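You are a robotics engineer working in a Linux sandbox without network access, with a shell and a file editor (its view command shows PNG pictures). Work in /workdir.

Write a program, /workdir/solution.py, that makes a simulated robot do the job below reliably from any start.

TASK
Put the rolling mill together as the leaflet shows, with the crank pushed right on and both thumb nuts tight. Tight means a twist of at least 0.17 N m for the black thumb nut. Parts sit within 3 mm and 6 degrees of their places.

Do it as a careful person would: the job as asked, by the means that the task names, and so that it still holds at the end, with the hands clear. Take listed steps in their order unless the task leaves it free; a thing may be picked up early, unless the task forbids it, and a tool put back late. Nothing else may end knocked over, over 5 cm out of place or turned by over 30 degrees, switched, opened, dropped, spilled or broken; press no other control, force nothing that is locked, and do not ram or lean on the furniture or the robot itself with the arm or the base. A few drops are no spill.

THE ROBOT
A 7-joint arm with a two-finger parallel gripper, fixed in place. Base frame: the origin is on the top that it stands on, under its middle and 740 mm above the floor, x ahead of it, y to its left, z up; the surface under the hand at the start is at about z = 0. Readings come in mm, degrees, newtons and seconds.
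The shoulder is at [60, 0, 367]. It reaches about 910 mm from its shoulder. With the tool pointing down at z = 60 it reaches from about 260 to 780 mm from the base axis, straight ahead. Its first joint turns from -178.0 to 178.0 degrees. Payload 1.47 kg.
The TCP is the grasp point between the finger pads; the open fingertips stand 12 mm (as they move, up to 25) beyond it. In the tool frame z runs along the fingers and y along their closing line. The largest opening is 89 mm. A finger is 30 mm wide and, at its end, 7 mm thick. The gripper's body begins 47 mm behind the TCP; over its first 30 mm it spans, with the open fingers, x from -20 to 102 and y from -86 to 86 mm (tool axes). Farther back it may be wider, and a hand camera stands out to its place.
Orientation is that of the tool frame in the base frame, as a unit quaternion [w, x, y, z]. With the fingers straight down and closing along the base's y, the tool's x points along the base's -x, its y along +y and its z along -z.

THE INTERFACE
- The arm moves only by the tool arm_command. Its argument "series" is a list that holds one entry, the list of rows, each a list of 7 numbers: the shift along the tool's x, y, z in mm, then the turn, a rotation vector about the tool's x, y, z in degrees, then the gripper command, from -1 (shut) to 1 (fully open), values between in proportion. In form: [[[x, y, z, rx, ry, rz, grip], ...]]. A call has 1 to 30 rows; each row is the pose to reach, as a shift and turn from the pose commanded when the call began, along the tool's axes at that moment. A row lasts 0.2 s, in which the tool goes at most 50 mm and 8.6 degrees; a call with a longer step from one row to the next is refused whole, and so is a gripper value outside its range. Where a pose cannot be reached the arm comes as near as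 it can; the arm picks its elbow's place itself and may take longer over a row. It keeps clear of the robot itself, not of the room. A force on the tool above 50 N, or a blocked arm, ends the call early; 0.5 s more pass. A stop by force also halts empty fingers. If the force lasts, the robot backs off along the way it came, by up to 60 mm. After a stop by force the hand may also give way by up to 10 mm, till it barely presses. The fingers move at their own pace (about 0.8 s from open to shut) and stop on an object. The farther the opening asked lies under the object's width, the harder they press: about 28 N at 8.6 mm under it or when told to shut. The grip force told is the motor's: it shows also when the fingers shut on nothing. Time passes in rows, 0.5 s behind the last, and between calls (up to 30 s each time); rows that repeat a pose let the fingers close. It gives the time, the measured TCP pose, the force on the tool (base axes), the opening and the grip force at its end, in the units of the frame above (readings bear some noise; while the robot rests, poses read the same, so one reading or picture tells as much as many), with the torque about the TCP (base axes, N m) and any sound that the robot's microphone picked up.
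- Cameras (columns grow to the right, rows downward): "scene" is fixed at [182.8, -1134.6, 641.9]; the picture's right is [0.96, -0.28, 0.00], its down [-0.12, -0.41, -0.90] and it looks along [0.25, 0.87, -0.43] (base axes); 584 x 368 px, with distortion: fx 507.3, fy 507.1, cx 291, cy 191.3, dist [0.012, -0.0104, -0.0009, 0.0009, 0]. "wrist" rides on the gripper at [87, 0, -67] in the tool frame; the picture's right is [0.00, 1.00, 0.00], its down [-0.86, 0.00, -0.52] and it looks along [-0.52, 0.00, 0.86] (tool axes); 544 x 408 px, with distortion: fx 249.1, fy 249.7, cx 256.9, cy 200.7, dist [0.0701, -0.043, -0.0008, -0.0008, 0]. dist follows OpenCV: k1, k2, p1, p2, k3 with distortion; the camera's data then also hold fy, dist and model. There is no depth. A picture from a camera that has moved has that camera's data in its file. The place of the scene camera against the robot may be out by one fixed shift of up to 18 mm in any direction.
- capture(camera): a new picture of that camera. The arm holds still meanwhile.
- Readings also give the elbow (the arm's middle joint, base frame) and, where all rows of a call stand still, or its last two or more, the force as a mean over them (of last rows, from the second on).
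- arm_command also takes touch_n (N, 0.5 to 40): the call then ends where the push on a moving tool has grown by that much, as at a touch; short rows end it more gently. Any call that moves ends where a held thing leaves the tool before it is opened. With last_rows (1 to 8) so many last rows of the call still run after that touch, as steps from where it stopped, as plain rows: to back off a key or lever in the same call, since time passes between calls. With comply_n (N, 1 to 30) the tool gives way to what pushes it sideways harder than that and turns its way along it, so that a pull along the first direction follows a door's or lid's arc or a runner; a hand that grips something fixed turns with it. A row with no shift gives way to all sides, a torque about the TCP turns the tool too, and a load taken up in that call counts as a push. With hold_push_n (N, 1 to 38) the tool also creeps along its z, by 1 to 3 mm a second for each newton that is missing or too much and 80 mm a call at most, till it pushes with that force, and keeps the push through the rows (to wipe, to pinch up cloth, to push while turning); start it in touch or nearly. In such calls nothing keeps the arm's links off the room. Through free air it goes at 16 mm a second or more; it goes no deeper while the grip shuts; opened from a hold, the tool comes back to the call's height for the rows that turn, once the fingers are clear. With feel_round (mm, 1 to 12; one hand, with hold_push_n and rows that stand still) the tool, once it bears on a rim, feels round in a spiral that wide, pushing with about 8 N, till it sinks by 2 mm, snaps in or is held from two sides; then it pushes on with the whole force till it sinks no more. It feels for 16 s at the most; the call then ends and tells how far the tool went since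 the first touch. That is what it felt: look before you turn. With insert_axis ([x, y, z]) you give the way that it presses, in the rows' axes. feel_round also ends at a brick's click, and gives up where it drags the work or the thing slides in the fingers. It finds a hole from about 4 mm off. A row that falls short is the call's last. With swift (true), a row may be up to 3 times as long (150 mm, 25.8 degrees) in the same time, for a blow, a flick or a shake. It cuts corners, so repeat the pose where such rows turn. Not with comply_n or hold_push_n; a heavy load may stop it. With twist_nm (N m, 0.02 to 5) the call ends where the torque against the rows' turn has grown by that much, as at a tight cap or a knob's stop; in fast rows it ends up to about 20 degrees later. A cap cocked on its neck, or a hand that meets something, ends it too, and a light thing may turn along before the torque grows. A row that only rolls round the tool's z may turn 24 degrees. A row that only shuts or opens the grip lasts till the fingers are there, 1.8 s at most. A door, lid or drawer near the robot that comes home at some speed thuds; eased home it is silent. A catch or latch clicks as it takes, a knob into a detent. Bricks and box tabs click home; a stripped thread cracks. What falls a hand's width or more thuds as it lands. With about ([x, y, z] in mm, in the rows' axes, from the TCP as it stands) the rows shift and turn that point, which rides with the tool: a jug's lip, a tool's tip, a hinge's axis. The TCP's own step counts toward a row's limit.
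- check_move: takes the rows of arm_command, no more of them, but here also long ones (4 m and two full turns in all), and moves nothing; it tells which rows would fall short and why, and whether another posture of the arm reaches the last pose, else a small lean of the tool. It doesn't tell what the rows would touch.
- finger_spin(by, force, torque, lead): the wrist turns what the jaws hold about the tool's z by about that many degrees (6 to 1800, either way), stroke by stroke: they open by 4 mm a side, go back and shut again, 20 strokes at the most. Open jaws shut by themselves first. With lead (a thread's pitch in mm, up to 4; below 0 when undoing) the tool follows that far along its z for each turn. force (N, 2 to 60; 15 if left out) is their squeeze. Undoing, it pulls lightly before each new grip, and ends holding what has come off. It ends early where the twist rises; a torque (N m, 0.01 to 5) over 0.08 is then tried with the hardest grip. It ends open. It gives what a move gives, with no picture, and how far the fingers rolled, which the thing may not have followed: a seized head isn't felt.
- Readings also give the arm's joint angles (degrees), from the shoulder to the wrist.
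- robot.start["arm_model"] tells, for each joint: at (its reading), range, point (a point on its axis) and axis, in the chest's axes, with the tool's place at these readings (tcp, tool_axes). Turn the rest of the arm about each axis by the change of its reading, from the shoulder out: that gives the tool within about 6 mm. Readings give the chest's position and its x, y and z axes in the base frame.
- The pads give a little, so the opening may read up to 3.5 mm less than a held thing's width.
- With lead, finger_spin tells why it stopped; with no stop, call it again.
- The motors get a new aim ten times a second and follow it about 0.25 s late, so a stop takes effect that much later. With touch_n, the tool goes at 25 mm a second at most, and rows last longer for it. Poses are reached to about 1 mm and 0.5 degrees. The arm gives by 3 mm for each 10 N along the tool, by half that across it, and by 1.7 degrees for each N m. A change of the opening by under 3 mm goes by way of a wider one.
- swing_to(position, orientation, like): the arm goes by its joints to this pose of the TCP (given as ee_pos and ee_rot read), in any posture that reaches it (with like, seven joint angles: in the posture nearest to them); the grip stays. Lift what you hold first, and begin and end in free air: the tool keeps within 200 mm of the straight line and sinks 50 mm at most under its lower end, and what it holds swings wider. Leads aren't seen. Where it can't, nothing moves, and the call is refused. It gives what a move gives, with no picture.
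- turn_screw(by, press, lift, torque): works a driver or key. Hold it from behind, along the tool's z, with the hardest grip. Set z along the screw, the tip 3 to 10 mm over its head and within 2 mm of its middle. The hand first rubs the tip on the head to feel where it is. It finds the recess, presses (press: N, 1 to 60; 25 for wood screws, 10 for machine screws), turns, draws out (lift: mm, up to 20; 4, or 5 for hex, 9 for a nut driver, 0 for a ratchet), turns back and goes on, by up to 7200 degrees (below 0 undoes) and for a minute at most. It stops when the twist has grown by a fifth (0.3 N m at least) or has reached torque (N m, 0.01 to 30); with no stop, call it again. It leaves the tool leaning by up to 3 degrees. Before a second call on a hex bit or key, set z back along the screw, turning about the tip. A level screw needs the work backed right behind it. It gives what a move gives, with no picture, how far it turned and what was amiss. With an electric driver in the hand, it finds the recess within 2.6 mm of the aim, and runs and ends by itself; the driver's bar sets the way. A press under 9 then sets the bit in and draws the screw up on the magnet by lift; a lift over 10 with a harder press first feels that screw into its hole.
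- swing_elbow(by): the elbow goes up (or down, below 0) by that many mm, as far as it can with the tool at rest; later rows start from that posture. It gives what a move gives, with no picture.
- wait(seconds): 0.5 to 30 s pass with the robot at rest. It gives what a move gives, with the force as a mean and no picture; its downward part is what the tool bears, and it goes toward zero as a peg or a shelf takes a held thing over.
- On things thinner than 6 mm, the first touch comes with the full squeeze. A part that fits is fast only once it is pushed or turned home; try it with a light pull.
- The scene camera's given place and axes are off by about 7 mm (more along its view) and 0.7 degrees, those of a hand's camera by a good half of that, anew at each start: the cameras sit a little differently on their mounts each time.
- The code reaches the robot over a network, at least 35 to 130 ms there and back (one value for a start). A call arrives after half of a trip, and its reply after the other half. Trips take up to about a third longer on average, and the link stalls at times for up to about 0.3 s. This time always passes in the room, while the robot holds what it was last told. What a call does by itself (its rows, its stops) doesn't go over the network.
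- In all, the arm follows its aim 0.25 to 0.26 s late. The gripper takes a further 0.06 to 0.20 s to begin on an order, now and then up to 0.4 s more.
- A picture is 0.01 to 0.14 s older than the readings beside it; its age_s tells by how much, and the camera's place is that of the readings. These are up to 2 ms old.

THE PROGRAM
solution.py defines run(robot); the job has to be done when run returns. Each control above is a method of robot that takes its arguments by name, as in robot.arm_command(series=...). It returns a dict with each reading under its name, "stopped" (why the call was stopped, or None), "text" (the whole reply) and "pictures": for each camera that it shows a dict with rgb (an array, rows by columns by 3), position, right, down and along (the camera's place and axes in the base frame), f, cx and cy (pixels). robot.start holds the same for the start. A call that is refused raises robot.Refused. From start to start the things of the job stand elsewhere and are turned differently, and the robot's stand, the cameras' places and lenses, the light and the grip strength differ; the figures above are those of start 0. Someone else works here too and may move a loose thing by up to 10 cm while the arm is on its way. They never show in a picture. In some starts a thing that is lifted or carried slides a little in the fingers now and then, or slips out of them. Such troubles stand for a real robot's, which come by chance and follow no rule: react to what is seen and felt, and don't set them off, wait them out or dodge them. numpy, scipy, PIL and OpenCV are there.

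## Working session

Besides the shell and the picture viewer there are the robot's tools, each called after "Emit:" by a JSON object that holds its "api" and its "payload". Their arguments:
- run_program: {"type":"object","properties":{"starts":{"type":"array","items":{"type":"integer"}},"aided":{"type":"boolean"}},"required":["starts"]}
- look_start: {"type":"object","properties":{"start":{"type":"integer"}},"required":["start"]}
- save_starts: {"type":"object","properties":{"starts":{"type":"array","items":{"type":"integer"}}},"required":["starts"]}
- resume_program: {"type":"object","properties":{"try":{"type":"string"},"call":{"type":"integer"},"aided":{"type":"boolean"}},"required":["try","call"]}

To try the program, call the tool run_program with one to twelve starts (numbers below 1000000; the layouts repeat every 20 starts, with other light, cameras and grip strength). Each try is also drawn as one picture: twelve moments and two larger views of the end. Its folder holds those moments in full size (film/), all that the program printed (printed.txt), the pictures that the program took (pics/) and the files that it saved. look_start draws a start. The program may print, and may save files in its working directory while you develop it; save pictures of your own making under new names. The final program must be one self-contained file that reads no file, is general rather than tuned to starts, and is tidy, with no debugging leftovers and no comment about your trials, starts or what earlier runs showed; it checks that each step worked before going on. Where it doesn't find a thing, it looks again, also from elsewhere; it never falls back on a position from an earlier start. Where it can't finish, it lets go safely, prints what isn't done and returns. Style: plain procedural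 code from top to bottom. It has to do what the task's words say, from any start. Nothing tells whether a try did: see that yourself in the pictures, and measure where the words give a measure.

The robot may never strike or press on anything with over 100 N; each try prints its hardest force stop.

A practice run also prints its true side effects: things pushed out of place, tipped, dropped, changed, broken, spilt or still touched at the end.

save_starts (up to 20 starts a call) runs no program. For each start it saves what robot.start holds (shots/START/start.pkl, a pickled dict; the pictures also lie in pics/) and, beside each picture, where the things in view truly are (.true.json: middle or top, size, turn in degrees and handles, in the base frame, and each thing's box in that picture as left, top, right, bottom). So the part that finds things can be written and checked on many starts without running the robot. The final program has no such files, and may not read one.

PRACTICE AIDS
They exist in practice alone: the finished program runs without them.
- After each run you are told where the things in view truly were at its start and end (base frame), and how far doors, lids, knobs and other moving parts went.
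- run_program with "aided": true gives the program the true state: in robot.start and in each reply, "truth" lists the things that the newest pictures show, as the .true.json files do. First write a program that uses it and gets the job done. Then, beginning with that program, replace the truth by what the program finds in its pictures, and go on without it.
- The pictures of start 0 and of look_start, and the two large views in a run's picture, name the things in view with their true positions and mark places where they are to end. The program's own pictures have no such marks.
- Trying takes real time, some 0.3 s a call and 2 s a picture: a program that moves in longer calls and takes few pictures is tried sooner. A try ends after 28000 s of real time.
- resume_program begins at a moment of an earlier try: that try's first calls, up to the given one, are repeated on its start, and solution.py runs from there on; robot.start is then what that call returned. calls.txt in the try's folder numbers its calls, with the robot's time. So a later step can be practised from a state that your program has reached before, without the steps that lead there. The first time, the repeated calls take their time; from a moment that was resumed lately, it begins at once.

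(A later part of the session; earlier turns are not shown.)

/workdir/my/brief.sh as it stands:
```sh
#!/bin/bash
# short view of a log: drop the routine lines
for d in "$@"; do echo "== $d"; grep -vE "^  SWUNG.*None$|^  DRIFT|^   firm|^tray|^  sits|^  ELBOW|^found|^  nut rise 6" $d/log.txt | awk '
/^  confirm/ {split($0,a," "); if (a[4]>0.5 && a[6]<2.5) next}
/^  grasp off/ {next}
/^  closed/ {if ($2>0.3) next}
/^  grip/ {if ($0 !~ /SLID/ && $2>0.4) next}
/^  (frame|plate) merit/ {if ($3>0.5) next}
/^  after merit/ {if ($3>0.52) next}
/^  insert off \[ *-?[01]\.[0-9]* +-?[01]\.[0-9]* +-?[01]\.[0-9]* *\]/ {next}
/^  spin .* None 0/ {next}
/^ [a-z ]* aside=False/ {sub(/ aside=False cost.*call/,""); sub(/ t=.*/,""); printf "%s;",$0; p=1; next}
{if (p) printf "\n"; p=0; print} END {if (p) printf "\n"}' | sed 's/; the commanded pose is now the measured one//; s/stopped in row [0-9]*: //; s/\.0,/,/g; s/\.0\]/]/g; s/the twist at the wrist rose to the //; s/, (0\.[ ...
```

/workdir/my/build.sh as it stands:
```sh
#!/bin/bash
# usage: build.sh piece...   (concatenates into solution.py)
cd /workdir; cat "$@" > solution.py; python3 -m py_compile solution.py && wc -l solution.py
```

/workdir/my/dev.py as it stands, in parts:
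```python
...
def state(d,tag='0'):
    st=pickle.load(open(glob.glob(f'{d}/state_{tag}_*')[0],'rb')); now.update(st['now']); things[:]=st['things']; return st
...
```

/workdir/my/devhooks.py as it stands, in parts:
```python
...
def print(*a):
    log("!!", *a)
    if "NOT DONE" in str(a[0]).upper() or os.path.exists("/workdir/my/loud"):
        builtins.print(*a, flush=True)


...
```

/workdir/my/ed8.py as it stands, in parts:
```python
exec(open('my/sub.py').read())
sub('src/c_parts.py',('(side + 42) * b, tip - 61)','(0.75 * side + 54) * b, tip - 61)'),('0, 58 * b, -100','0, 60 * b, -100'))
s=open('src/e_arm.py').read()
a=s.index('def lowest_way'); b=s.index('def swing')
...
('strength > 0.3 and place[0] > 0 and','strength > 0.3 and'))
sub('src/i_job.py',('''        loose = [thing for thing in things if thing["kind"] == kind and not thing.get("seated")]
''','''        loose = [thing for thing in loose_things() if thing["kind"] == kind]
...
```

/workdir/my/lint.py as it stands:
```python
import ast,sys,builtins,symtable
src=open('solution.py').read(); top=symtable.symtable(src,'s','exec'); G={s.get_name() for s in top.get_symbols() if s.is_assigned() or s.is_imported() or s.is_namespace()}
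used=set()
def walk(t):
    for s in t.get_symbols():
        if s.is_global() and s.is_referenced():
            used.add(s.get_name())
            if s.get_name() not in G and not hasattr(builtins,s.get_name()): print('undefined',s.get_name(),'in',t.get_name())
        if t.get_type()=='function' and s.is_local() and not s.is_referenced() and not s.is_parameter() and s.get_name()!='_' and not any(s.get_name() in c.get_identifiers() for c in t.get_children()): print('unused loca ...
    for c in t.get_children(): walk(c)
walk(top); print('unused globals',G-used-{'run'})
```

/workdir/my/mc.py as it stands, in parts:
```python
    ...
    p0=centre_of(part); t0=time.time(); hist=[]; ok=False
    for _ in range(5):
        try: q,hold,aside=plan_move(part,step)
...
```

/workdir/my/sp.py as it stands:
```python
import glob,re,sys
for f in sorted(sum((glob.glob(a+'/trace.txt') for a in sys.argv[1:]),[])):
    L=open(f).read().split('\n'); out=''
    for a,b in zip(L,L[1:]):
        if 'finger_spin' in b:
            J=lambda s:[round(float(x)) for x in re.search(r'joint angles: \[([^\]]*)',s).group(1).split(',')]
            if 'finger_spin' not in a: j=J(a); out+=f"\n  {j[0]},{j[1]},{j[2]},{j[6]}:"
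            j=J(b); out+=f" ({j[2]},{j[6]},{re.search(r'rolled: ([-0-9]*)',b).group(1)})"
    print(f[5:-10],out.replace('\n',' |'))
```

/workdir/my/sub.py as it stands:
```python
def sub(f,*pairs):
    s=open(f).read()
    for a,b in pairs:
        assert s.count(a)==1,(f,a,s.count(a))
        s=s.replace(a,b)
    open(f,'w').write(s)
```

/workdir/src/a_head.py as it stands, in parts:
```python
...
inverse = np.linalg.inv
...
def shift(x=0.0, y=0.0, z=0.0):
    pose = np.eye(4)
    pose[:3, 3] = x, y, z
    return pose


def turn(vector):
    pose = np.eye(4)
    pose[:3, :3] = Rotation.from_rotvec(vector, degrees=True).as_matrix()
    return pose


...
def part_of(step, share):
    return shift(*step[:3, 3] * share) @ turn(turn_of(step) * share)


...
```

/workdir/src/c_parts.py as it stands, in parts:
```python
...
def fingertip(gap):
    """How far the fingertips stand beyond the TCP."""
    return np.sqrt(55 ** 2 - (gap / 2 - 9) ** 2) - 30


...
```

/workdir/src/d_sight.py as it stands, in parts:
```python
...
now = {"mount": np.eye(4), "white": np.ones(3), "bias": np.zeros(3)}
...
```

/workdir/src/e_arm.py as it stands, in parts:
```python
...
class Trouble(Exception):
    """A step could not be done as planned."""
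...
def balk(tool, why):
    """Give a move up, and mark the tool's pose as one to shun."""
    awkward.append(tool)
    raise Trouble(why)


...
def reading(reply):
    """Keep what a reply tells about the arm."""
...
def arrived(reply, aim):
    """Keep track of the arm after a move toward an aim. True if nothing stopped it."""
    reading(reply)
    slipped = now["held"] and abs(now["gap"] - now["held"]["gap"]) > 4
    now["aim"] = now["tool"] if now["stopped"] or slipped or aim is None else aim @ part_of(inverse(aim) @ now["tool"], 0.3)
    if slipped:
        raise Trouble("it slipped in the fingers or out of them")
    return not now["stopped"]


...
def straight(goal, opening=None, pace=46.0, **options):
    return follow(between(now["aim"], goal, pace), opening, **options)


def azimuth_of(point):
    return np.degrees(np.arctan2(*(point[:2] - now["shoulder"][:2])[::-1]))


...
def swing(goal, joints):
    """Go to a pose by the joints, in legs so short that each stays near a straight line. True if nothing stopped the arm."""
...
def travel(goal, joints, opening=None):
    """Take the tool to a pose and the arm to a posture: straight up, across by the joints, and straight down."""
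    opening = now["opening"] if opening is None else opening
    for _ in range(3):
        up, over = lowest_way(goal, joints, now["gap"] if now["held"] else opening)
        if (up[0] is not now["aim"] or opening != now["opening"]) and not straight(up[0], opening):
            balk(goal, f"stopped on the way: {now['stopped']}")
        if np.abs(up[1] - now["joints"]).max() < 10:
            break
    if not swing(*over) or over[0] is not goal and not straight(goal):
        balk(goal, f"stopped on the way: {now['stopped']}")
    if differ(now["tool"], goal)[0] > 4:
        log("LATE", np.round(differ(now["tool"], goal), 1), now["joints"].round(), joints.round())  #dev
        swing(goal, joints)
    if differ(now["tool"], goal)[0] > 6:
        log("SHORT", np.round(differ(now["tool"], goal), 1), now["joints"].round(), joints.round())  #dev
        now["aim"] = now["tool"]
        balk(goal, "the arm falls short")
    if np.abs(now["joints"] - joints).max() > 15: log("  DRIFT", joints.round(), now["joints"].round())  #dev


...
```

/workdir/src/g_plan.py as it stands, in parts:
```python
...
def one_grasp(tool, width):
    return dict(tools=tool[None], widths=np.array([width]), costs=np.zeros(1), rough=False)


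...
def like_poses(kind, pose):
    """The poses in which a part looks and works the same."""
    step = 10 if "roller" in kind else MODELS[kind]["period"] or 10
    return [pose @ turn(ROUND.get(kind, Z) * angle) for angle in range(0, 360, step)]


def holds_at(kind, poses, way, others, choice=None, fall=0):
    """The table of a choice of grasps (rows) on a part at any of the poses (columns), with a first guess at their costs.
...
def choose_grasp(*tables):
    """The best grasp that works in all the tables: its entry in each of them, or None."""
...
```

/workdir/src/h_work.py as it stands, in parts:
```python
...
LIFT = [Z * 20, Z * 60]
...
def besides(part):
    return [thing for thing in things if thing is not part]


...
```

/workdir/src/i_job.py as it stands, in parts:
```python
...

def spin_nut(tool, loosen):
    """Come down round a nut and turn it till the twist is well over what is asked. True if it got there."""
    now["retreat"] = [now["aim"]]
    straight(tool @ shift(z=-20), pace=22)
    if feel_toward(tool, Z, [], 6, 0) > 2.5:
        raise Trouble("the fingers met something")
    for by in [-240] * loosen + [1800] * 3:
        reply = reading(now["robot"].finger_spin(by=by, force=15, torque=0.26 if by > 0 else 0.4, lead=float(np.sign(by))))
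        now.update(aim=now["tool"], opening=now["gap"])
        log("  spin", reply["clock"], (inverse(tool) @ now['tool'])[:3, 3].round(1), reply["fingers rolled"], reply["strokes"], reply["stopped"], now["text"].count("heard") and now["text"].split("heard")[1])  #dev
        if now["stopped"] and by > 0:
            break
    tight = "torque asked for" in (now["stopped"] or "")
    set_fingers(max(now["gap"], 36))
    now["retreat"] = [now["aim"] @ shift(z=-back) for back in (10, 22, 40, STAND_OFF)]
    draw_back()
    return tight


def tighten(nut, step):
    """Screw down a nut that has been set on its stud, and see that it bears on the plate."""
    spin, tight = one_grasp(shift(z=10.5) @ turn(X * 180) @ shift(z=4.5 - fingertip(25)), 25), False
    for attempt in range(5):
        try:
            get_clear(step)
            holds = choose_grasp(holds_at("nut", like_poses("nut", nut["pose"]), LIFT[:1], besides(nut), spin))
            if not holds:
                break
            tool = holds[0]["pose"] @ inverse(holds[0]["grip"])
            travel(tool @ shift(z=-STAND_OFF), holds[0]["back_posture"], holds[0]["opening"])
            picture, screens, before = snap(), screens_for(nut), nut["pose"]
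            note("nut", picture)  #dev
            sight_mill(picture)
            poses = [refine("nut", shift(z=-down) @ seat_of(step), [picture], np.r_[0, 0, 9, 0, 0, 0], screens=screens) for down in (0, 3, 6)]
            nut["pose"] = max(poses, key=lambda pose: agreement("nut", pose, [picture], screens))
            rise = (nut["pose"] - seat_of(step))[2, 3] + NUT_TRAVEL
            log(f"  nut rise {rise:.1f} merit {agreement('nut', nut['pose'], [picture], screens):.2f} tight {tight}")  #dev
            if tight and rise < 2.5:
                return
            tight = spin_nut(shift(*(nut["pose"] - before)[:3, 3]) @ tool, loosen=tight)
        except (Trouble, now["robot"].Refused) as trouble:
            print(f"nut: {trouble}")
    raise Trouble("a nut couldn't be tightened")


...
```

```bash
cd /workdir && export OMP_NUM_THREADS=1 OPENBLAS_NUM_THREADS=1 && cat > my/ed9.py <<'E'
exec(open('my/sub.py').read())
sub('src/e_arm.py',('''    """Keep track of the arm after a move toward an aim. True if nothing stopped it."""
    reading(reply)
    slipped = now["held"] and abs(now["gap"] - now["held"]["gap"]) > 4
    now["aim"] = now["tool"] if now["stopped"] or slipped or aim is None else aim @ part_of(inverse(aim) @ now["tool"], 0.3)
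    if slipped:
        raise Trouble("it slipped in the fingers or out of them")
    return not now["stopped"]
''','''    """Keep track of the arm after a move toward an aim. True if the move was not cut short."""
    reading(reply)
    slipped = now["held"] and abs(now["gap"] - now["held"]["gap"]) > 4
    whole = not (now["stopped"] or slipped or "out of reach" in reply["text"])
    now["aim"] = aim @ part_of(inverse(aim) @ now["tool"], 0.3) if whole and aim is not None else now["tool"]
    if slipped:
        raise Trouble("it slipped in the fingers or out of them")
    return whole
'''),
('''        if (up[0] is not now["aim"] or opening != now["opening"]) and not straight(up[0], opening):
            balk(goal, f"stopped on the way: {now['stopped']}")
        if np.abs(up[1] - now["joints"]).max() < 10:
            break
    if not swing(*over) or over[0] is not goal and not straight(goal):
        balk(goal, f"stopped on the way: {now['stopped']}")
''','''        risen = up[0] is now["aim"] and opening == now["opening"] or straight(up[0], opening)
        if not risen and (now["stopped"] or not swing(*up)):
            balk(goal, f"stopped on the way: {now['stopped']}")
        if np.abs(up[1] - now["joints"]).max() < 10:
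            break
    if not swing(*over) or over[0] is not goal and not straight(goal) and now["stopped"]:
        balk(goal, f"stopped on the way: {now['stopped']}")
'''))
sub('src/i_job.py',('''            holds = choose_grasp(holds_at("nut", like_poses("nut", nut["pose"]), LIFT[:1], besides(nut), spin))
''','''            outward = shift(*nut["pose"][:3, 3]) @ turn(Z * azimuth_of(nut["pose"][:3, 3]))
            holds = choose_grasp(holds_at("nut", [outward @ turn(Z * twist) for twist in SPIN_TWISTS], LIFT[:1], besides(nut), spin))
'''),
('''def spin_nut(tool, loosen):''','''# The wrist is wound back beforehand, so that its strokes of half a turn stay clear of its stop.
SPIN_TWISTS = range(70, 131, 15)


def spin_nut(tool, loosen):'''),
('''    for attempt in range(5):''','''    for _ in range(5):'''))
E
python3 my/ed9.py; cat > my/y7.py <<'E'
exec(open('my/dev.py').read())
import time
for d in sorted(glob.glob('runs/030_start*')+glob.glob('runs/029_start*')):
  if not glob.glob(d+'/state_12_*'): continue
  state(d,'12'); out=[]
  for nut in [t for t in things if t['kind']=='nut']:
    spin=one_grasp(shift(z=10.5) @ turn(X * 180) @ shift(z=4.5 - fingertip(25)), 25)
    outward = shift(*nut["pose"][:3, 3]) @ turn(Z * azimuth_of(nut["pose"][:3, 3]))
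    h = choose_grasp(holds_at("nut", [outward @ turn(Z * twist) for twist in SPIN_TWISTS], LIFT[:1], besides(nut), spin))
    out.append(h and (round(h[0]['back_posture'][6]),round(h[0]['cost'],1),h[0]['opening']))
  print(d,out)
E
python3 my/y7.py
```

```text
runs/029_start45 [(-70, np.float64(0.0), np.float64(36.0)), (-70, np.float64(0.0), np.float64(43.0))]
runs/029_start50 [(-70, np.float64(0.0), np.float64(43.0)), (-70, np.float64(0.0), np.float64(43.0))]
runs/029_start51 [(-70, np.float64(0.0), np.float64(36.0)), (-70, np.float64(0.0), np.float64(36.0))]
runs/029_start58 [(-70, np.float64(0.0), np.float64(43.0)), (-70, np.float64(0.1), np.float64(43.0))]
runs/029_start69 [(-70, np.float64(0.0), np.float64(36.0)), (-70, np.float64(0.0), np.float64(43.0))]
runs/029_start72 [(-70, np.float64(0.0), np.float64(43.0)), (-70, np.float64(0.0), np.float64(43.0))]
runs/029_start74 [(-70, np.float64(0.0), np.float64(43.0)), (-70, np.float64(0.0), np.float64(43.0))]
runs/030_start56 [(-70, np.float64(0.0), np.float64(43.0)), (-70, np.float64(0.0), np.float64(43.0))]
runs/030_start59 [(-70, np.float64(0.0), np.float64(36.0)), (-70, np.float64(0.0), np.float64(43.0))]
runs/030_start61 [(-70, np.float64(0.0), np.float64(43.0)), (-70, np.float64(0.2), np.float64(43.0))]
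runs/030_start64 [(-70, np.float64(0.0), np.float64(43.0)), (-70, np.float64(0.0), np.float64(43.0))]
runs/030_start68 [(-70, np.float64(0.3), np.float64(43.0)), (-70, np.float64(0.0), np.float64(43.0))]
runs/030_start80 [(-85, np.float64(0.1), np.float64(43.0)), (-70, np.float64(0.0), np.float64(36.0))]
runs/030_start94 [(-70, np.float64(0.0), np.float64(43.0)), (-70, np.float64(0.0), np.float64(43.0))]
```

```bash
cd /workdir && cat my/pieces && my/build.sh $(cat my/pieces) my/devhooks.py && python3 my/lint.py | grep -v "unused local"; wc -l solution.py; df -h . | tail -1; ls my/nospin my/resume.txt 2>&1
```

```text
src/a_head.py src/b_solid.py src/c_parts.py src/d_sight.py src/d_match.py src/d_find.py src/e_arm.py src/f_look.py src/g_plan.py src/h_work.py src/i_job.py
2077 solution.py
unused globals {'time'}
2077 solution.py
/dev/vda        252G   12G   70G  15% /
ls: cannot access 'my/nospin': No such file or directory
ls: cannot access 'my/resume.txt': No such file or directory
[ctx3 07:10] planner: batch sifting, self-collision filter in make_choice, release up to 20 deg short of a rest (short_of). MC nearly all OK.
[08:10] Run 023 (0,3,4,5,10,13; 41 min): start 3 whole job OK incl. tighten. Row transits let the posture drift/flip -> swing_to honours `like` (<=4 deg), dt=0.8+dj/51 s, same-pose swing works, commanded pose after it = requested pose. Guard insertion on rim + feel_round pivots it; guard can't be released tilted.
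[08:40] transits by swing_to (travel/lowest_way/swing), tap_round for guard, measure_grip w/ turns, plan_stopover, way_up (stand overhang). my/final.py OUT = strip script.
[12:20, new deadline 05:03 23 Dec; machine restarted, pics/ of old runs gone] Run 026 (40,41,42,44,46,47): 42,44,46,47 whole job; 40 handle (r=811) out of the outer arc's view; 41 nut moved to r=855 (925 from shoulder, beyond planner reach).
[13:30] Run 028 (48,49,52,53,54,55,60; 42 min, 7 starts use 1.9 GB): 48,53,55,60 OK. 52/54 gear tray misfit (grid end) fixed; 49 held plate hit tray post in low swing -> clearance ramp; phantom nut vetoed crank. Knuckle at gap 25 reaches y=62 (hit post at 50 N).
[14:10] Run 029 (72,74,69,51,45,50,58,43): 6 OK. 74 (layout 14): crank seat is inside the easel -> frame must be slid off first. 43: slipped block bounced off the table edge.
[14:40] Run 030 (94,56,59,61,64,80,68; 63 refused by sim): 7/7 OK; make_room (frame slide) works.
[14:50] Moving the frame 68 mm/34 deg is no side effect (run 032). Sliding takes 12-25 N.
```

Emit:
{"api": "run_program", "payload": {"starts": [114,83,76,65,100,73,75,67]}}

```text
start 114: the program ran to its end; ended at 1054 s after 463 calls; force stops 0; side effects: none; picture: runs/033_start114/film.png
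truly, at the start (base frame, mm): rolling mill frame middle [253.0, 396.0, 74.0], turned -154.0 degrees; bronze bearing block middle [433.0, -59.0, 12.0], turned 114.0 degrees; bronze bearing block middle [321.0, 249.0, 21.0], turned -155.0 degrees; bronze bearing block middle [432.0, 395.0, 16.0], turned 106.0 degrees; bronze bearing block middle [501.0, 107.0, 16.0], turned 105.0 degrees; long shaft roller middle [218.0, 121.0, 28.0], turned 88.0 degrees; steel pressure block middle [384.0, 300.0, 6.0], turned 104.0 degrees; grooved roller middle [283.0, 104.0, 28.0], turned 88.0 degrees; steel pressure block middle [453.0, 470.0, 6.0], turned 14.0 degrees; yellow gear guard middle [375.0, 127.0, 62.0], turned -174.0 degrees; mill top plate middle [247.0, 587.0, 28.0], turned 117.0 degrees; brass adjusting gear middle [365.0, 570.0, 21.0], turned 90.0 degrees; brass adjusting gear middle [365.0, 655.0, 21.0], turned 90.0 degrees; red adjusting handle middle [140.0, 646.0, 26.0], turned 86.0 degrees; rolling mill crank middle [216.0, 735.0, 37.0], turned 120.0 degrees; black thumb nut middle [488.0, 541.0, 8.0], turned 101.0 degrees
truly, at the end (base frame, mm): rolling mill frame middle [310.0, 397.0, 74.0], turned -128.0 degrees; bronze bearing block middle [277.0, 354.0, 97.0], turned -128.0 degrees; bronze bearing block middle [326.0, 416.0, 97.0], turned 52.0 degrees; bronze bearing block middle [277.0, 354.0, 66.0], turned -128.0 degrees; bronze bearing block middle [326.0, 416.0, 66.0], turned -128.0 degrees; long shaft roller middle [296.0, 379.0, 66.0], turned -128.0 degrees; steel pressure block middle [277.0, 354.0, 118.0], turned -128.0 degrees; grooved roller middle [304.0, 390.0, 97.0], turned -128.0 degrees; steel pressure block middle [326.0, 417.0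, 118.0], turned 52.0 degrees; yellow gear guard middle [340.0, 434.0, 66.0], turned -129.0 degrees; mill top plate middle [301.0, 386.0, 138.0], turned 52.0 degrees; brass adjusting gear middle [326.0, 418.0, 141.0], turned 37.0 degrees; brass adjusting gear middle [276.0, 354.0, 141.0], turned 127.0 degrees; red adjusting handle middle [302.0, 386.0, 162.0], turned 53.0 degrees; rolling mill crank middle [254.0, 326.0, 47.0], turned -128.0 degrees; black thumb nut middle [294.0, 441.0, 143.0], turned 136.0 degrees

start 83: the program ran to its end; ended at 925 s after 410 calls; force stops 0; side effects: none; picture: runs/033_start83/film.png
truly, at the start (base frame, mm): rolling mill frame middle [513.0, 50.0, 74.0], turned 52.0 degrees; bronze bearing block middle [400.0, -374.0, 16.0], turned 31.0 degrees; bronze bearing block middle [339.0, -322.0, 24.0], turned -152.0 degrees; bronze bearing block middle [302.0, -255.0, 24.0], turned -158.0 degrees; bronze bearing block middle [512.0, -195.0, 24.0], turned -2.0 degrees; long shaft roller middle [289.0, -101.0, 28.0], turned 45.0 degrees; steel pressure block middle [478.0, -265.0, 12.0], turned -78.0 degrees; grooved roller middle [325.0, -157.0, 28.0], turned 45.0 degrees; steel pressure block middle [301.0, -396.0, 6.0], turned 117.0 degrees; yellow gear guard middle [542.0, -93.0, 54.0], turned -121.0 degrees; mill top plate middle [824.0, 271.0, 20.0], turned -153.0 degrees; brass adjusting gear middle [697.0, 110.0, 21.0], turned 45.0 degrees; brass adjusting gear middle [757.0, 170.0, 21.0], turned 45.0 degrees; red adjusting handle middle [652.0, -16.0, 26.0], turned 50.0 degrees; rolling mill crank middle [697.0, 424.0, 23.0], turned -73.0 degrees; black thumb nut middle [670.0, 46.0, 8.0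], turned 125.0 degrees
truly, at the end (base frame, mm): rolling mill frame middle [513.0, 50.0, 74.0], turned 52.0 degrees; bronze bearing block middle [547.0, 93.0, 97.0], turned 53.0 degrees; bronze bearing block middle [498.0, 30.0, 66.0], turned -127.0 degrees; bronze bearing block middle [498.0, 30.0, 97.0], turned -128.0 degrees; bronze bearing block middle [547.0, 93.0, 66.0], turned 53.0 degrees; long shaft roller middle [527.0, 69.0, 66.0], turned 53.0 degrees; steel pressure block middle [546.0, 94.0, 118.0], turned -128.0 degrees; grooved roller middle [520.0, 57.0, 97.0], turned 53.0 degrees; steel pressure block middle [498.0, 30.0, 118.0], turned 52.0 degrees; yellow gear guard middle [485.0, 12.0, 66.0], turned 52.0 degrees; mill top plate middle [523.0, 62.0, 138.0], turned -127.0 degrees; brass adjusting gear middle [499.0, 29.0, 141.0], turned 23.0 degrees; brass adjusting gear middle [548.0, 93.0, 141.0], turned 23.0 degrees; red adjusting handle middle [523.0, 62.0, 162.0], turned 53.0 degrees; rolling mill crank middle [568.0, 123.0, 47.0], turned 53.0 degrees; black thumb nut middle [530.0, 6.0, 143.0], turned 60.0 degrees

start 76: the program ran to its end; ended at 1038 s after 457 calls; force stops 0; side effects: none; picture: runs/033_start76/film.png
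truly, at the start (base frame, mm): rolling mill frame middle [488.0, -32.0, 74.0], turned 147.0 degrees; bronze bearing block middle [605.0, -85.0, 16.0], turned 57.0 degrees; bronze bearing block middle [274.0, -435.0, 16.0], turned -138.0 degrees; bronze bearing block middle [282.0, -397.0, 12.0], turned 30.0 degrees; bronze bearing block middle [668.0, -64.0, 16.0], turned 32.0 degrees; long shaft roller middle [249.0, -119.0, 28.0], turned 45.0 degrees; steel pressure block middle [304.0, -20.0, 14.0], turned 77.0 degrees; grooved roller middle [285.0, -175.0, 28.0], turned 45.0 degrees; steel pressure block middle [453.0, -274.0, 11.0], turned -8.0 degrees; yellow gear guard middle [155.0, -224.0, 14.0], turned 59.0 degrees; mill top plate middle [562.0, 153.0, 28.0], turned -76.0 degrees; brass adjusting gear middle [661.0, 74.0, 21.0], turned 45.0 degrees; brass adjusting gear middle [721.0, 134.0, 21.0], turned 45.0 degrees; red adjusting handle middle [790.0, 16.0, 26.0], turned 176.0 degrees; rolling mill crank middle [715.0, 291.0, 37.0], turned 115.0 degrees; black thumb nut middle [720.0, -48.0, 8.0], turned 106.0 degrees
truly, at the end (base frame, mm): rolling mill frame middle [488.0, -33.0, 74.0], turned 147.0 degrees; bronze bearing block middle [442.0, -3.0, 66.0], turned 147.0 degrees; bronze bearing block middle [508.0, -46.0, 97.0], turned 147.0 degrees; bronze bearing block middle [442.0, -3.0, 97.0], turned -34.0 degrees; bronze bearing block middle [508.0, -46.0, 66.0], turned -33.0 degrees; long shaft roller middle [469.0, -21.0, 66.0], turned 146.0 degrees; grooved roller middle [480.0, -29.0, 97.0], turned 147.0 degrees; yellow gear guard middle [528.0, -59.0, 66.0], turned 146.0 degrees; mill top plate middle [475.0, -26.0, 138.0], turned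 147.0 degrees; brass adjusting gear middle [509.0, -47.0, 141.0], turned -33.0 degrees; brass adjusting gear middle [443.0, -4.0, 141.0], turned -48.0 degrees; red adjusting handle middle [476.0, -25.0, 162.0], turned 147.0 degrees; rolling mill crank middle [412.0, 17.0, 47.0], turned 147.0 degrees; black thumb nut middle [420.0, -36.0, 143.0], turned 107.0 degrees; black thumb nut middle [531.0, -13.0, 143.0], turned -18.0 degrees; rolling mill leaflet middle [293.0, 184.0, 133.0], turned 40.0 degrees

start 65: the program ran to its end; ended at 1004 s after 444 calls; force stops 0; side effects: none; picture: runs/033_start65/film.png
truly, at the start (base frame, mm): rolling mill frame middle [518.0, -30.0, 74.0], turned 64.0 degrees; bronze bearing block middle [447.0, -161.0, 20.0], turned -80.0 degrees; bronze bearing block middle [158.0, -225.0, 24.0], turned -61.0 degrees; bronze bearing block middle [238.0, -236.0, 24.0], turned -69.0 degrees; bronze bearing block middle [274.0, -342.0, 21.0], turned -145.0 degrees; long shaft roller middle [178.0, -76.0, 28.0], turned 45.0 degrees; steel pressure block middle [382.0, -238.0, 11.0], turned -97.0 degrees; grooved roller middle [214.0, -132.0, 28.0], turned 45.0 degrees; steel pressure block middle [325.0, -198.0, 14.0], turned -169.0 degrees; yellow gear guard middle [261.0, 52.0, 13.0], turned -160.0 degrees; mill top plate middle [405.0, 112.0, 12.0], turned 136.0 degrees; brass adjusting gear middle [577.0, 154.0, 21.0], turned 35.0 degrees; brass adjusting gear middle [647.0, 203.0, 21.0], turned 35.0 degrees; red adjusting handle middle [650.0, 408.0, 34.0], turned 56.0 degrees; rolling mill crank middle [669.0, 317.0, 37.0], turned -168.0 degrees; black thumb nut middle [666.0, 91.0, 16.0], turned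 -9.0 degrees
truly, at the end (base frame, mm): rolling mill frame middle [518.0, -30.0, 74.0], turned 64.0 degrees; bronze bearing block middle [507.0, -52.0, 97.0], turned -117.0 degrees; bronze bearing block middle [543.0, 18.0, 66.0], turned 64.0 degrees; bronze bearing block middle [507.0, -53.0, 66.0], turned -116.0 degrees; bronze bearing block middle [543.0, 19.0, 97.0], turned -117.0 degrees; long shaft roller middle [528.0, -10.0, 66.0], turned 64.0 degrees; steel pressure block middle [507.0, -53.0, 118.0], turned -116.0 degrees; grooved roller middle [523.0, -21.0, 97.0], turned 64.0 degrees; steel pressure block middle [543.0, 19.0, 118.0], turned -116.0 degrees; yellow gear guard middle [497.0, -73.0, 66.0], turned 63.0 degrees; mill top plate middle [525.0, -17.0, 138.0], turned -116.0 degrees; brass adjusting gear middle [507.0, -53.0, 141.0], turned 19.0 degrees; brass adjusting gear middle [542.0, 18.0, 141.0], turned 19.0 degrees; red adjusting handle middle [525.0, -17.0, 162.0], turned 64.0 degrees; rolling mill crank middle [559.0, 51.0, 47.0], turned 64.0 degrees; black thumb nut middle [507.0, 37.0, 143.0], turned -46.0 degrees

start 100: the program ran to its end; ended at 1081 s after 508 calls; force stops 0; side effects: none; picture: runs/033_start100/film.png
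truly, at the start (base frame, mm): rolling mill frame middle [527.0, 38.0, 74.0], turned 48.0 degrees; bronze bearing block middle [308.0, -263.0, 24.0], turned -111.0 degrees; bronze bearing block middle [267.0, -351.0, 16.0], turned -9.0 degrees; bronze bearing block middle [424.0, 161.0, 16.0], turned -18.0 degrees; bronze bearing block middle [425.0, -71.0, 24.0], turned -41.0 degrees; long shaft roller middle [243.0, -50.0, 28.0], turned 46.0 degrees; steel pressure block middle [381.0, -180.0, 14.0], turned -39.0 degrees; grooved roller middle [280.0, -105.0, 28.0], turned 46.0 degrees; steel pressure block middle [336.0, 26.0, 14.0], turned 155.0 degrees; yellow gear guard middle [412.0, 77.0, 9.0], turned -15.0 degrees; mill top plate middle [525.0, 234.0, 26.0], turned 135.0 degrees; brass adjusting gear middle [646.0, 136.0, 21.0], turned 45.0 degrees; brass adjusting gear middle [706.0, 196.0, 21.0], turned 45.0 degrees; red adjusting handle middle [763.0, 405.0, 12.0], turned 142.0 degrees; rolling mill crank middle [768.0, 258.0, 37.0], turned 21.0 degrees; black thumb nut middle [638.0, -5.0, 8.0], turned -97.0 degrees
truly, at the end (base frame, mm): rolling mill frame middle [527.0, 38.0, 74.0], turned 48.0 degrees; long shaft roller middle [541.0, 55.0, 66.0], turned 48.0 degrees; steel pressure block middle [510.0, 20.0, 118.0], turned -132.0 degrees; yellow gear guard middle [494.0, 3.0, 66.0], turned 48.0 degrees; mill top plate middle [536.0, 50.0, 138.0], turned -132.0 degrees; brass adjusting gear middle [563.0, 81.0, 141.0], turned 34.0 degrees; brass adjusting gear middle [510.0, 21.0, 141.0], turned 19.0 degrees; red adjusting handle middle [536.0, 50.0, 162.0], turned -132.0 degrees; rolling mill crank middle [587.0, 107.0, 47.0], turned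 48.0 degrees; black thumb nut middle [540.0, -7.0, 143.0], turned -113.0 degrees; black thumb nut middle [533.0, 106.0, 143.0], turned 108.0 degrees; rolling mill leaflet middle [307.0, 255.0, 133.0], turned 43.0 degrees; roller board middle [308.0, -124.0, 15.0], turned 46.0 degrees; gear board middle [677.0, 224.0, 40.0], turned 45.0 degrees

start 73: the program ran to its end; ended at 570 s after 366 calls; force stops 0; side effects: none; picture: runs/033_start73/film.png
truly, at the start (base frame, mm): rolling mill frame middle [481.0, 45.0, 74.0], turned 21.0 degrees; bronze bearing block middle [417.0, -83.0, 24.0], turned -21.0 degrees; bronze bearing block middle [446.0, -201.0, 24.0], turned 111.0 degrees; bronze bearing block middle [273.0, -326.0, 12.0], turned -118.0 degrees; bronze bearing block middle [400.0, -156.0, 24.0], turned 42.0 degrees; long shaft roller middle [280.0, -96.0, 28.0], turned 46.0 degrees; steel pressure block middle [499.0, -272.0, 6.0], turned 117.0 degrees; grooved roller middle [317.0, -152.0, 28.0], turned 46.0 degrees; steel pressure block middle [667.0, -33.0, 6.0], turned -117.0 degrees; yellow gear guard middle [565.0, -72.0, 54.0], turned -68.0 degrees; mill top plate middle [662.0, 354.0, 19.0], turned 148.0 degrees; brass adjusting gear middle [697.0, 110.0, 21.0], turned 45.0 degrees; brass adjusting gear middle [757.0, 170.0, 21.0], turned 45.0 degrees; red adjusting handle middle [626.0, 149.0, 42.0], turned -21.0 degrees; rolling mill crank middle [773.0, 242.0, 37.0], turned 138.0 degrees; black thumb nut middle [694.0, -92.0, 8.0], turned 111.0 degrees
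truly, at the end (base frame, mm): rolling mill frame middle [481.0, 45.0, 74.0], turned 21.0 degrees; bronze bearing block middle [533.0, 64.0, 66.0], turned 20.0 degrees; bronze bearing block middle [533.0, 65.0, 97.0], turned -159.0 degrees; long shaft roller middle [503.0, 53.0, 66.0], turned 20.0 degrees; steel pressure block middle [459.0, 36.0, 118.0], turned 21.0 degrees; grooved roller middle [489.0, 49.0, 97.0], turned 21.0 degrees; steel pressure block middle [534.0, 64.0, 118.0], turned -159.0 degrees; yellow gear guard middle [437.0, 28.0, 66.0], turned 21.0 degrees; mill top plate middle [580.0, 379.0, 52.0], turned 142.0 degrees; brass adjusting gear middle [697.0, 110.0, 21.0], turned 45.0 degrees; brass adjusting gear middle [757.0, 170.0, 21.0], turned 45.0 degrees; red adjusting handle middle [626.0, 149.0, 42.0], turned -21.0 degrees; rolling mill crank middle [773.0, 242.0, 37.0], turned 138.0 degrees; black thumb nut middle [694.0, -92.0, 8.0], turned 111.0 degrees; black thumb nut middle [757.0, 74.0, 16.0], turned -101.0 degrees; roller board middle [346.0, -171.0, 15.0], turned 46.0 degrees
Not done: plate, nut, nut, gear, gear, handle, crank (the plate couldn't be fitted)

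start 75: the program ran to its end; ended at 1047 s after 454 calls; force stops 0; side effects: none; picture: runs/033_start75/film.png
truly, at the start (base frame, mm): rolling mill frame middle [475.0, 105.0, 74.0], turned -67.0 degrees; bronze bearing block middle [459.0, -51.0, 16.0], turned 14.0 degrees; bronze bearing block middle [235.0, -276.0, 21.0], turned -67.0 degrees; bronze bearing block middle [197.0, -202.0, 24.0], turned 111.0 degrees; bronze bearing block middle [607.0, 49.0, 16.0], turned -63.0 degrees; long shaft roller middle [239.0, -70.0, 28.0], turned 45.0 degrees; steel pressure block middle [307.0, -338.0, 13.0], turned 139.0 degrees; grooved roller middle [275.0, -126.0, 28.0], turned 45.0 degrees; steel pressure block middle [349.0, 54.0, 6.0], turned 105.0 degrees; yellow gear guard middle [557.0, -128.0, 54.0], turned -41.0 degrees; mill top plate middle [651.0, 309.0, 27.0], turned -69.0 degrees; brass adjusting gear middle [689.0, 153.0, 21.0], turned 51.0 degrees; brass adjusting gear middle [743.0, 219.0, 21.0], turned 51.0 degrees; red adjusting handle middle [752.0, 26.0, 26.0], turned -74.0 degrees; rolling mill crank middle [792.0, 292.0, 37.0], turned 24.0 degrees; black thumb nut middle [782.0, 88.0, 10.0], turned -120.0 degrees
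truly, at the end (base frame, mm): rolling mill frame middle [475.0, 105.0, 74.0], turned -67.0 degrees; bronze bearing block middle [496.0, 55.0, 66.0], turned 113.0 degrees; bronze bearing block middle [495.0, 54.0, 97.0], turned -67.0 degrees; bronze bearing block middle [464.0, 128.0, 97.0], turned 113.0 degrees; bronze bearing block middle [465.0, 128.0, 66.0], turned -67.0 degrees; long shaft roller middle [484.0, 84.0, 66.0], turned -67.0 degrees; grooved roller middle [477.0, 97.0, 97.0], turned -67.0 degrees; yellow gear guard middle [456.0, 149.0, 66.0], turned -67.0 degrees; mill top plate middle [481.0, 92.0, 138.0], turned -67.0 degrees; brass adjusting gear middle [466.0, 128.0, 141.0], turned 83.0 degrees; brass adjusting gear middle [497.0, 55.0, 141.0], turned 84.0 degrees; red adjusting handle middle [481.0, 91.0, 162.0], turned -67.0 degrees; rolling mill crank middle [510.0, 21.0, 47.0], turned -67.0 degrees; black thumb nut middle [428.0, 112.0, 143.0], turned -38.0 degrees; black thumb nut middle [533.0, 70.0, 143.0], turned -41.0 degrees; rolling mill leaflet middle [299.0, 235.0, 133.0], turned 41.0 degrees

start 67: the program ran to its end; ended at 980 s after 426 calls; force stops 0; side effects: none; picture: runs/033_start67/film.png
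truly, at the start (base frame, mm): rolling mill frame middle [566.0, -20.0, 74.0], turned 121.0 degrees; bronze bearing block middle [493.0, -280.0, 24.0], turned -44.0 degrees; bronze bearing block middle [421.0, -430.0, 16.0], turned 81.0 degrees; bronze bearing block middle [356.0, -454.0, 16.0], turned -36.0 degrees; bronze bearing block middle [423.0, -79.0, 24.0], turned 45.0 degrees; long shaft roller middle [320.0, -113.0, 28.0], turned 45.0 degrees; steel pressure block middle [713.0, -86.0, 6.0], turned 84.0 degrees; grooved roller middle [356.0, -168.0, 28.0], turned 45.0 degrees; steel pressure block middle [457.0, -244.0, 14.0], turned -54.0 degrees; yellow gear guard middle [252.0, -313.0, 54.0], turned 179.0 degrees; mill top plate middle [667.0, 141.0, 28.0], turned -103.0 degrees; brass adjusting gear middle [751.0, 71.0, 21.0], turned 44.0 degrees; brass adjusting gear middle [812.0, 130.0, 21.0], turned 44.0 degrees; red adjusting handle middle [784.0, 312.0, 34.0], turned -86.0 degrees; rolling mill crank middle [854.0, 223.0, 37.0], turned -90.0 degrees; black thumb nut middle [670.0, -131.0, 8.0], turned 4.0 degrees
truly, at the end (base frame, mm): rolling mill frame middle [566.0, -20.0, 74.0], turned 121.0 degrees; bronze bearing block middle [579.0, -41.0, 97.0], turned -59.0 degrees; bronze bearing block middle [538.0, 28.0, 97.0], turned 121.0 degrees; bronze bearing block middle [539.0, 27.0, 66.0], turned 121.0 degrees; bronze bearing block middle [579.0, -41.0, 66.0], turned 121.0 degrees; long shaft roller middle [555.0, -1.0, 66.0], turned 121.0 degrees; grooved roller middle [562.0, -13.0, 97.0], turned 121.0 degrees; yellow gear guard middle [591.0, -61.0, 66.0], turned 121.0 degrees; mill top plate middle [559.0, -8.0, 138.0], turned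 121.0 degrees; brass adjusting gear middle [579.0, -42.0, 141.0], turned 106.0 degrees; brass adjusting gear middle [539.0, 27.0, 141.0], turned 16.0 degrees; red adjusting handle middle [560.0, -8.0, 162.0], turned -59.0 degrees; rolling mill crank middle [519.0, 58.0, 47.0], turned 121.0 degrees; black thumb nut middle [613.0, -21.0, 143.0], turned -20.0 degrees; black thumb nut middle [504.0, 7.0, 143.0], turned 3.0 degrees; rolling mill leaflet middle [442.0, 253.0, 133.0], turned 36.0 degrees
```

```bash
cd /workdir && for r in runs/033_start*; do echo "== $r"; grep -E "^!!|DRIFT|SHORT|REFUSED|TURNED|leads" $r/log.txt | cut -c1-170 | uniq | head -20; done; python3 my/sp.py 'runs/033_start*' | tail -40
```

```text
== runs/033_start100
!! bearing: the grasp missed
  leads handle [(0.19, [774.0, 383.0, 28.0], 0)]
  DRIFT [-40.   5.   2. 172.  11. -15. -11.] [-71.   7.  40. 170.  34. -16. -30.]
== runs/033_start114
  DRIFT [ 72.   2.   0. 120.   0.  58. -79.] [ 55.   2.  17. 120.  -1.  58. -78.]
!! bearing: the grasp missed
  DRIFT [ 57.   2.  -0. 139.  -0.  38. -84.] [ 42.   2.  16. 140.  -1.  38. -84.]
!! crank: it doesn't lie as it seemed to
== runs/033_start65
  DRIFT [ -7.   8.  -0. 131.  -0.  41.  20.] [-25.   8.  19. 131.  -4.  41.  23.]
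  DRIFT [ 62.  31. -35. 148.  -6.  61. 167.] [-90. -50. 127. 148.  20.  64. 146.]
== runs/033_start67
!! grooved roller: it slipped in the fingers or out of them
!! plate: it slipped in the fingers or out of them
  TURNED 0.83 3
!! crank: it has turned in the fingers
  REFUSED [ -53.   27.    3.  121.   44.   57. -143.] [-27.  -4.  -2. 157.  12.  -3. -12.] it found no way there; nothing moved
  DRIFT [-34.  27.   2. 159.  -2. -49.  -1.] [  3.  35. -40. 157. -22. -52.  28.]
== runs/033_start73
  DRIFT [-57.  15.  -0. 144.   0.  21.  30.] [-28.  17. -26. 143.  20.  23.  15.]
!! grooved roller: it doesn't lie as it seemed to
!! plate: the grasp missed
!! plate: it slipped in the fingers or out of them
  leads plate []
  leads plate [(0.27, [499.0, -26.0, 76.0], 90)]
  leads plate []
!! Not done: plate, nut, nut, gear, gear, handle, crank (the plate couldn't be fitted)
== runs/033_start75
  DRIFT [ 13.   4.   0. 136.   0.  40.  80.] [ -2.   4.  15. 136.  -1.  40.  80.]
  leads nut [(0.41, [462.0, 60.0, 148.0], 73), (0.33, [730.0, 16.0, 28.0], 0), (0.31, [382.0, 192.0, 50.0], 0), (0.29, [142.0, -140.0, 28.0], 0)]
== runs/033_start76
!! bearing: it slipped in the fingers or out of them
!! bearing: the fingers met something
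== runs/033_start83
  DRIFT [  4.   6.  -0. 134.  -0.  41.  41.] [-16.   6.  20. 134.  -3.  41.  44.]
  DRIFT [-39.  22.   4. 159.  -2. -31.  -3.] [-84.  41.  60. 153.  47. -41. -59.]
033_start100  |  10,16,2,-69: (-44,176,1160) (-23,103,1045) |  -2,15,1,-70: (-43,176,1160) (-21,84,1019)
033_start114  |  58,4,-5,-71: (10,151,1120) (14,153,900) (26,-11,184) |  60,18,3,-69: (-39,175,1160) (-11,80,1020)
033_start65  |  5,10,-1,-70: (-17,156,1130) (-16,156,900) (-13,128,141) |  -8,16,0,-70: (-40,176,1160) (-41,175,900) (-25,95,111)
033_start67  |  1,10,0,-70: (-17,157,1130) (-16,158,900) (-11,108,149) |  -3,27,1,-70: (-37,173,1160) (-36,174,900) (-16,77,125)
033_start73 
033_start75  |  6,15,2,-69: (-43,175,1160) (-74,175,535) (-41,102,485) |  18,0,-1,-70: (6,150,1120) (8,152,900) (8,78,135)
033_start76  |  -3,-4,-3,-70: (6,151,1120) (4,152,900) (1,91,148) |  -1,14,-1,-70: (-44,175,1160) (-21,77,1020)
033_start83  |  14,14,1,-70: (-25,175,1160) (-6,84,1025) |  1,13,0,-70: (-44,175,1160) (-22,90,1019)
```

```bash
cd /workdir && my/brief.sh runs/033_start73 | cut -c1-200 | uniq | tail -50
```

```text
== runs/033_start73
frame [496.5  49.6] 20.6 merit 0.72 easel 0.70 mount [1.4 2.8 0.8] [-0.03 -0.23 -0.07] white [0.99 1.   0.99]
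 bearing 36; bearing 55; long roller 73; bearing 92;
  look 3 bearing [ 274. -327.   11.] [('', 0.63, [274, -326, 13], 91)]
 bearing aside=True cost 8.3 lean 41 call 116 t=195
  put down short -1.0 True force [-0.4 -0.5  1.3] tilt 0
 bearing 133; grooved roller 151;
  confirm flat=True merit 0.44 moved 1.3 [1.3 1.2] tilt 0
!! grooved roller: it doesn't lie as it seemed to
  look 3 grooved roller [ 318. -152.   28.] [('', 0.65, [318, -152, 28], 179)]
 grooved roller 162;
  confirm flat=True merit 0.48 moved 1.0 [1.  0.8] tilt 179
  insert off [ 0.3 -0.3 24.9] True force [ 0.1 -1.  -0.1] gap 29.6
  feel: it sank and bears again, or is held from two sides [-2.   1.1 -0.2] [-0.5 -1.   7.1] 0
  look 3 grooved roller [491.  47.  97.] [('', 0.64, [489, 49, 97], 173)]
 pressure block 186; pressure block 204; guard 221;
  tap 0.0 0.0 -0.3
  look 3 plate [663. 354.  19.] [('', 0.83, [663, 354, 19], 7)]
 plate 245;
!! plate: the grasp missed
  look 3 plate [663. 354.  19.] [('', 0.82, [677, 451, 10], 0)]
  look 3 plate [677. 451.  10.] [('', 0.84, [677, 450, 12], 0)]
 plate aside=True cost 8.1 lean 0 call 265 t=438
!! plate: it slipped in the fingers or out of them
  look 6 plate [593. 411.  25.] []
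  leads plate []
  leads plate [(0.27, [499, -26, 76], 90)]
  look 3 plate [499. -26.  76.] []
  leads plate []
!! Not done: plate, nut, nut, gear, gear, handle, crank (the plate couldn't be fitted)
```

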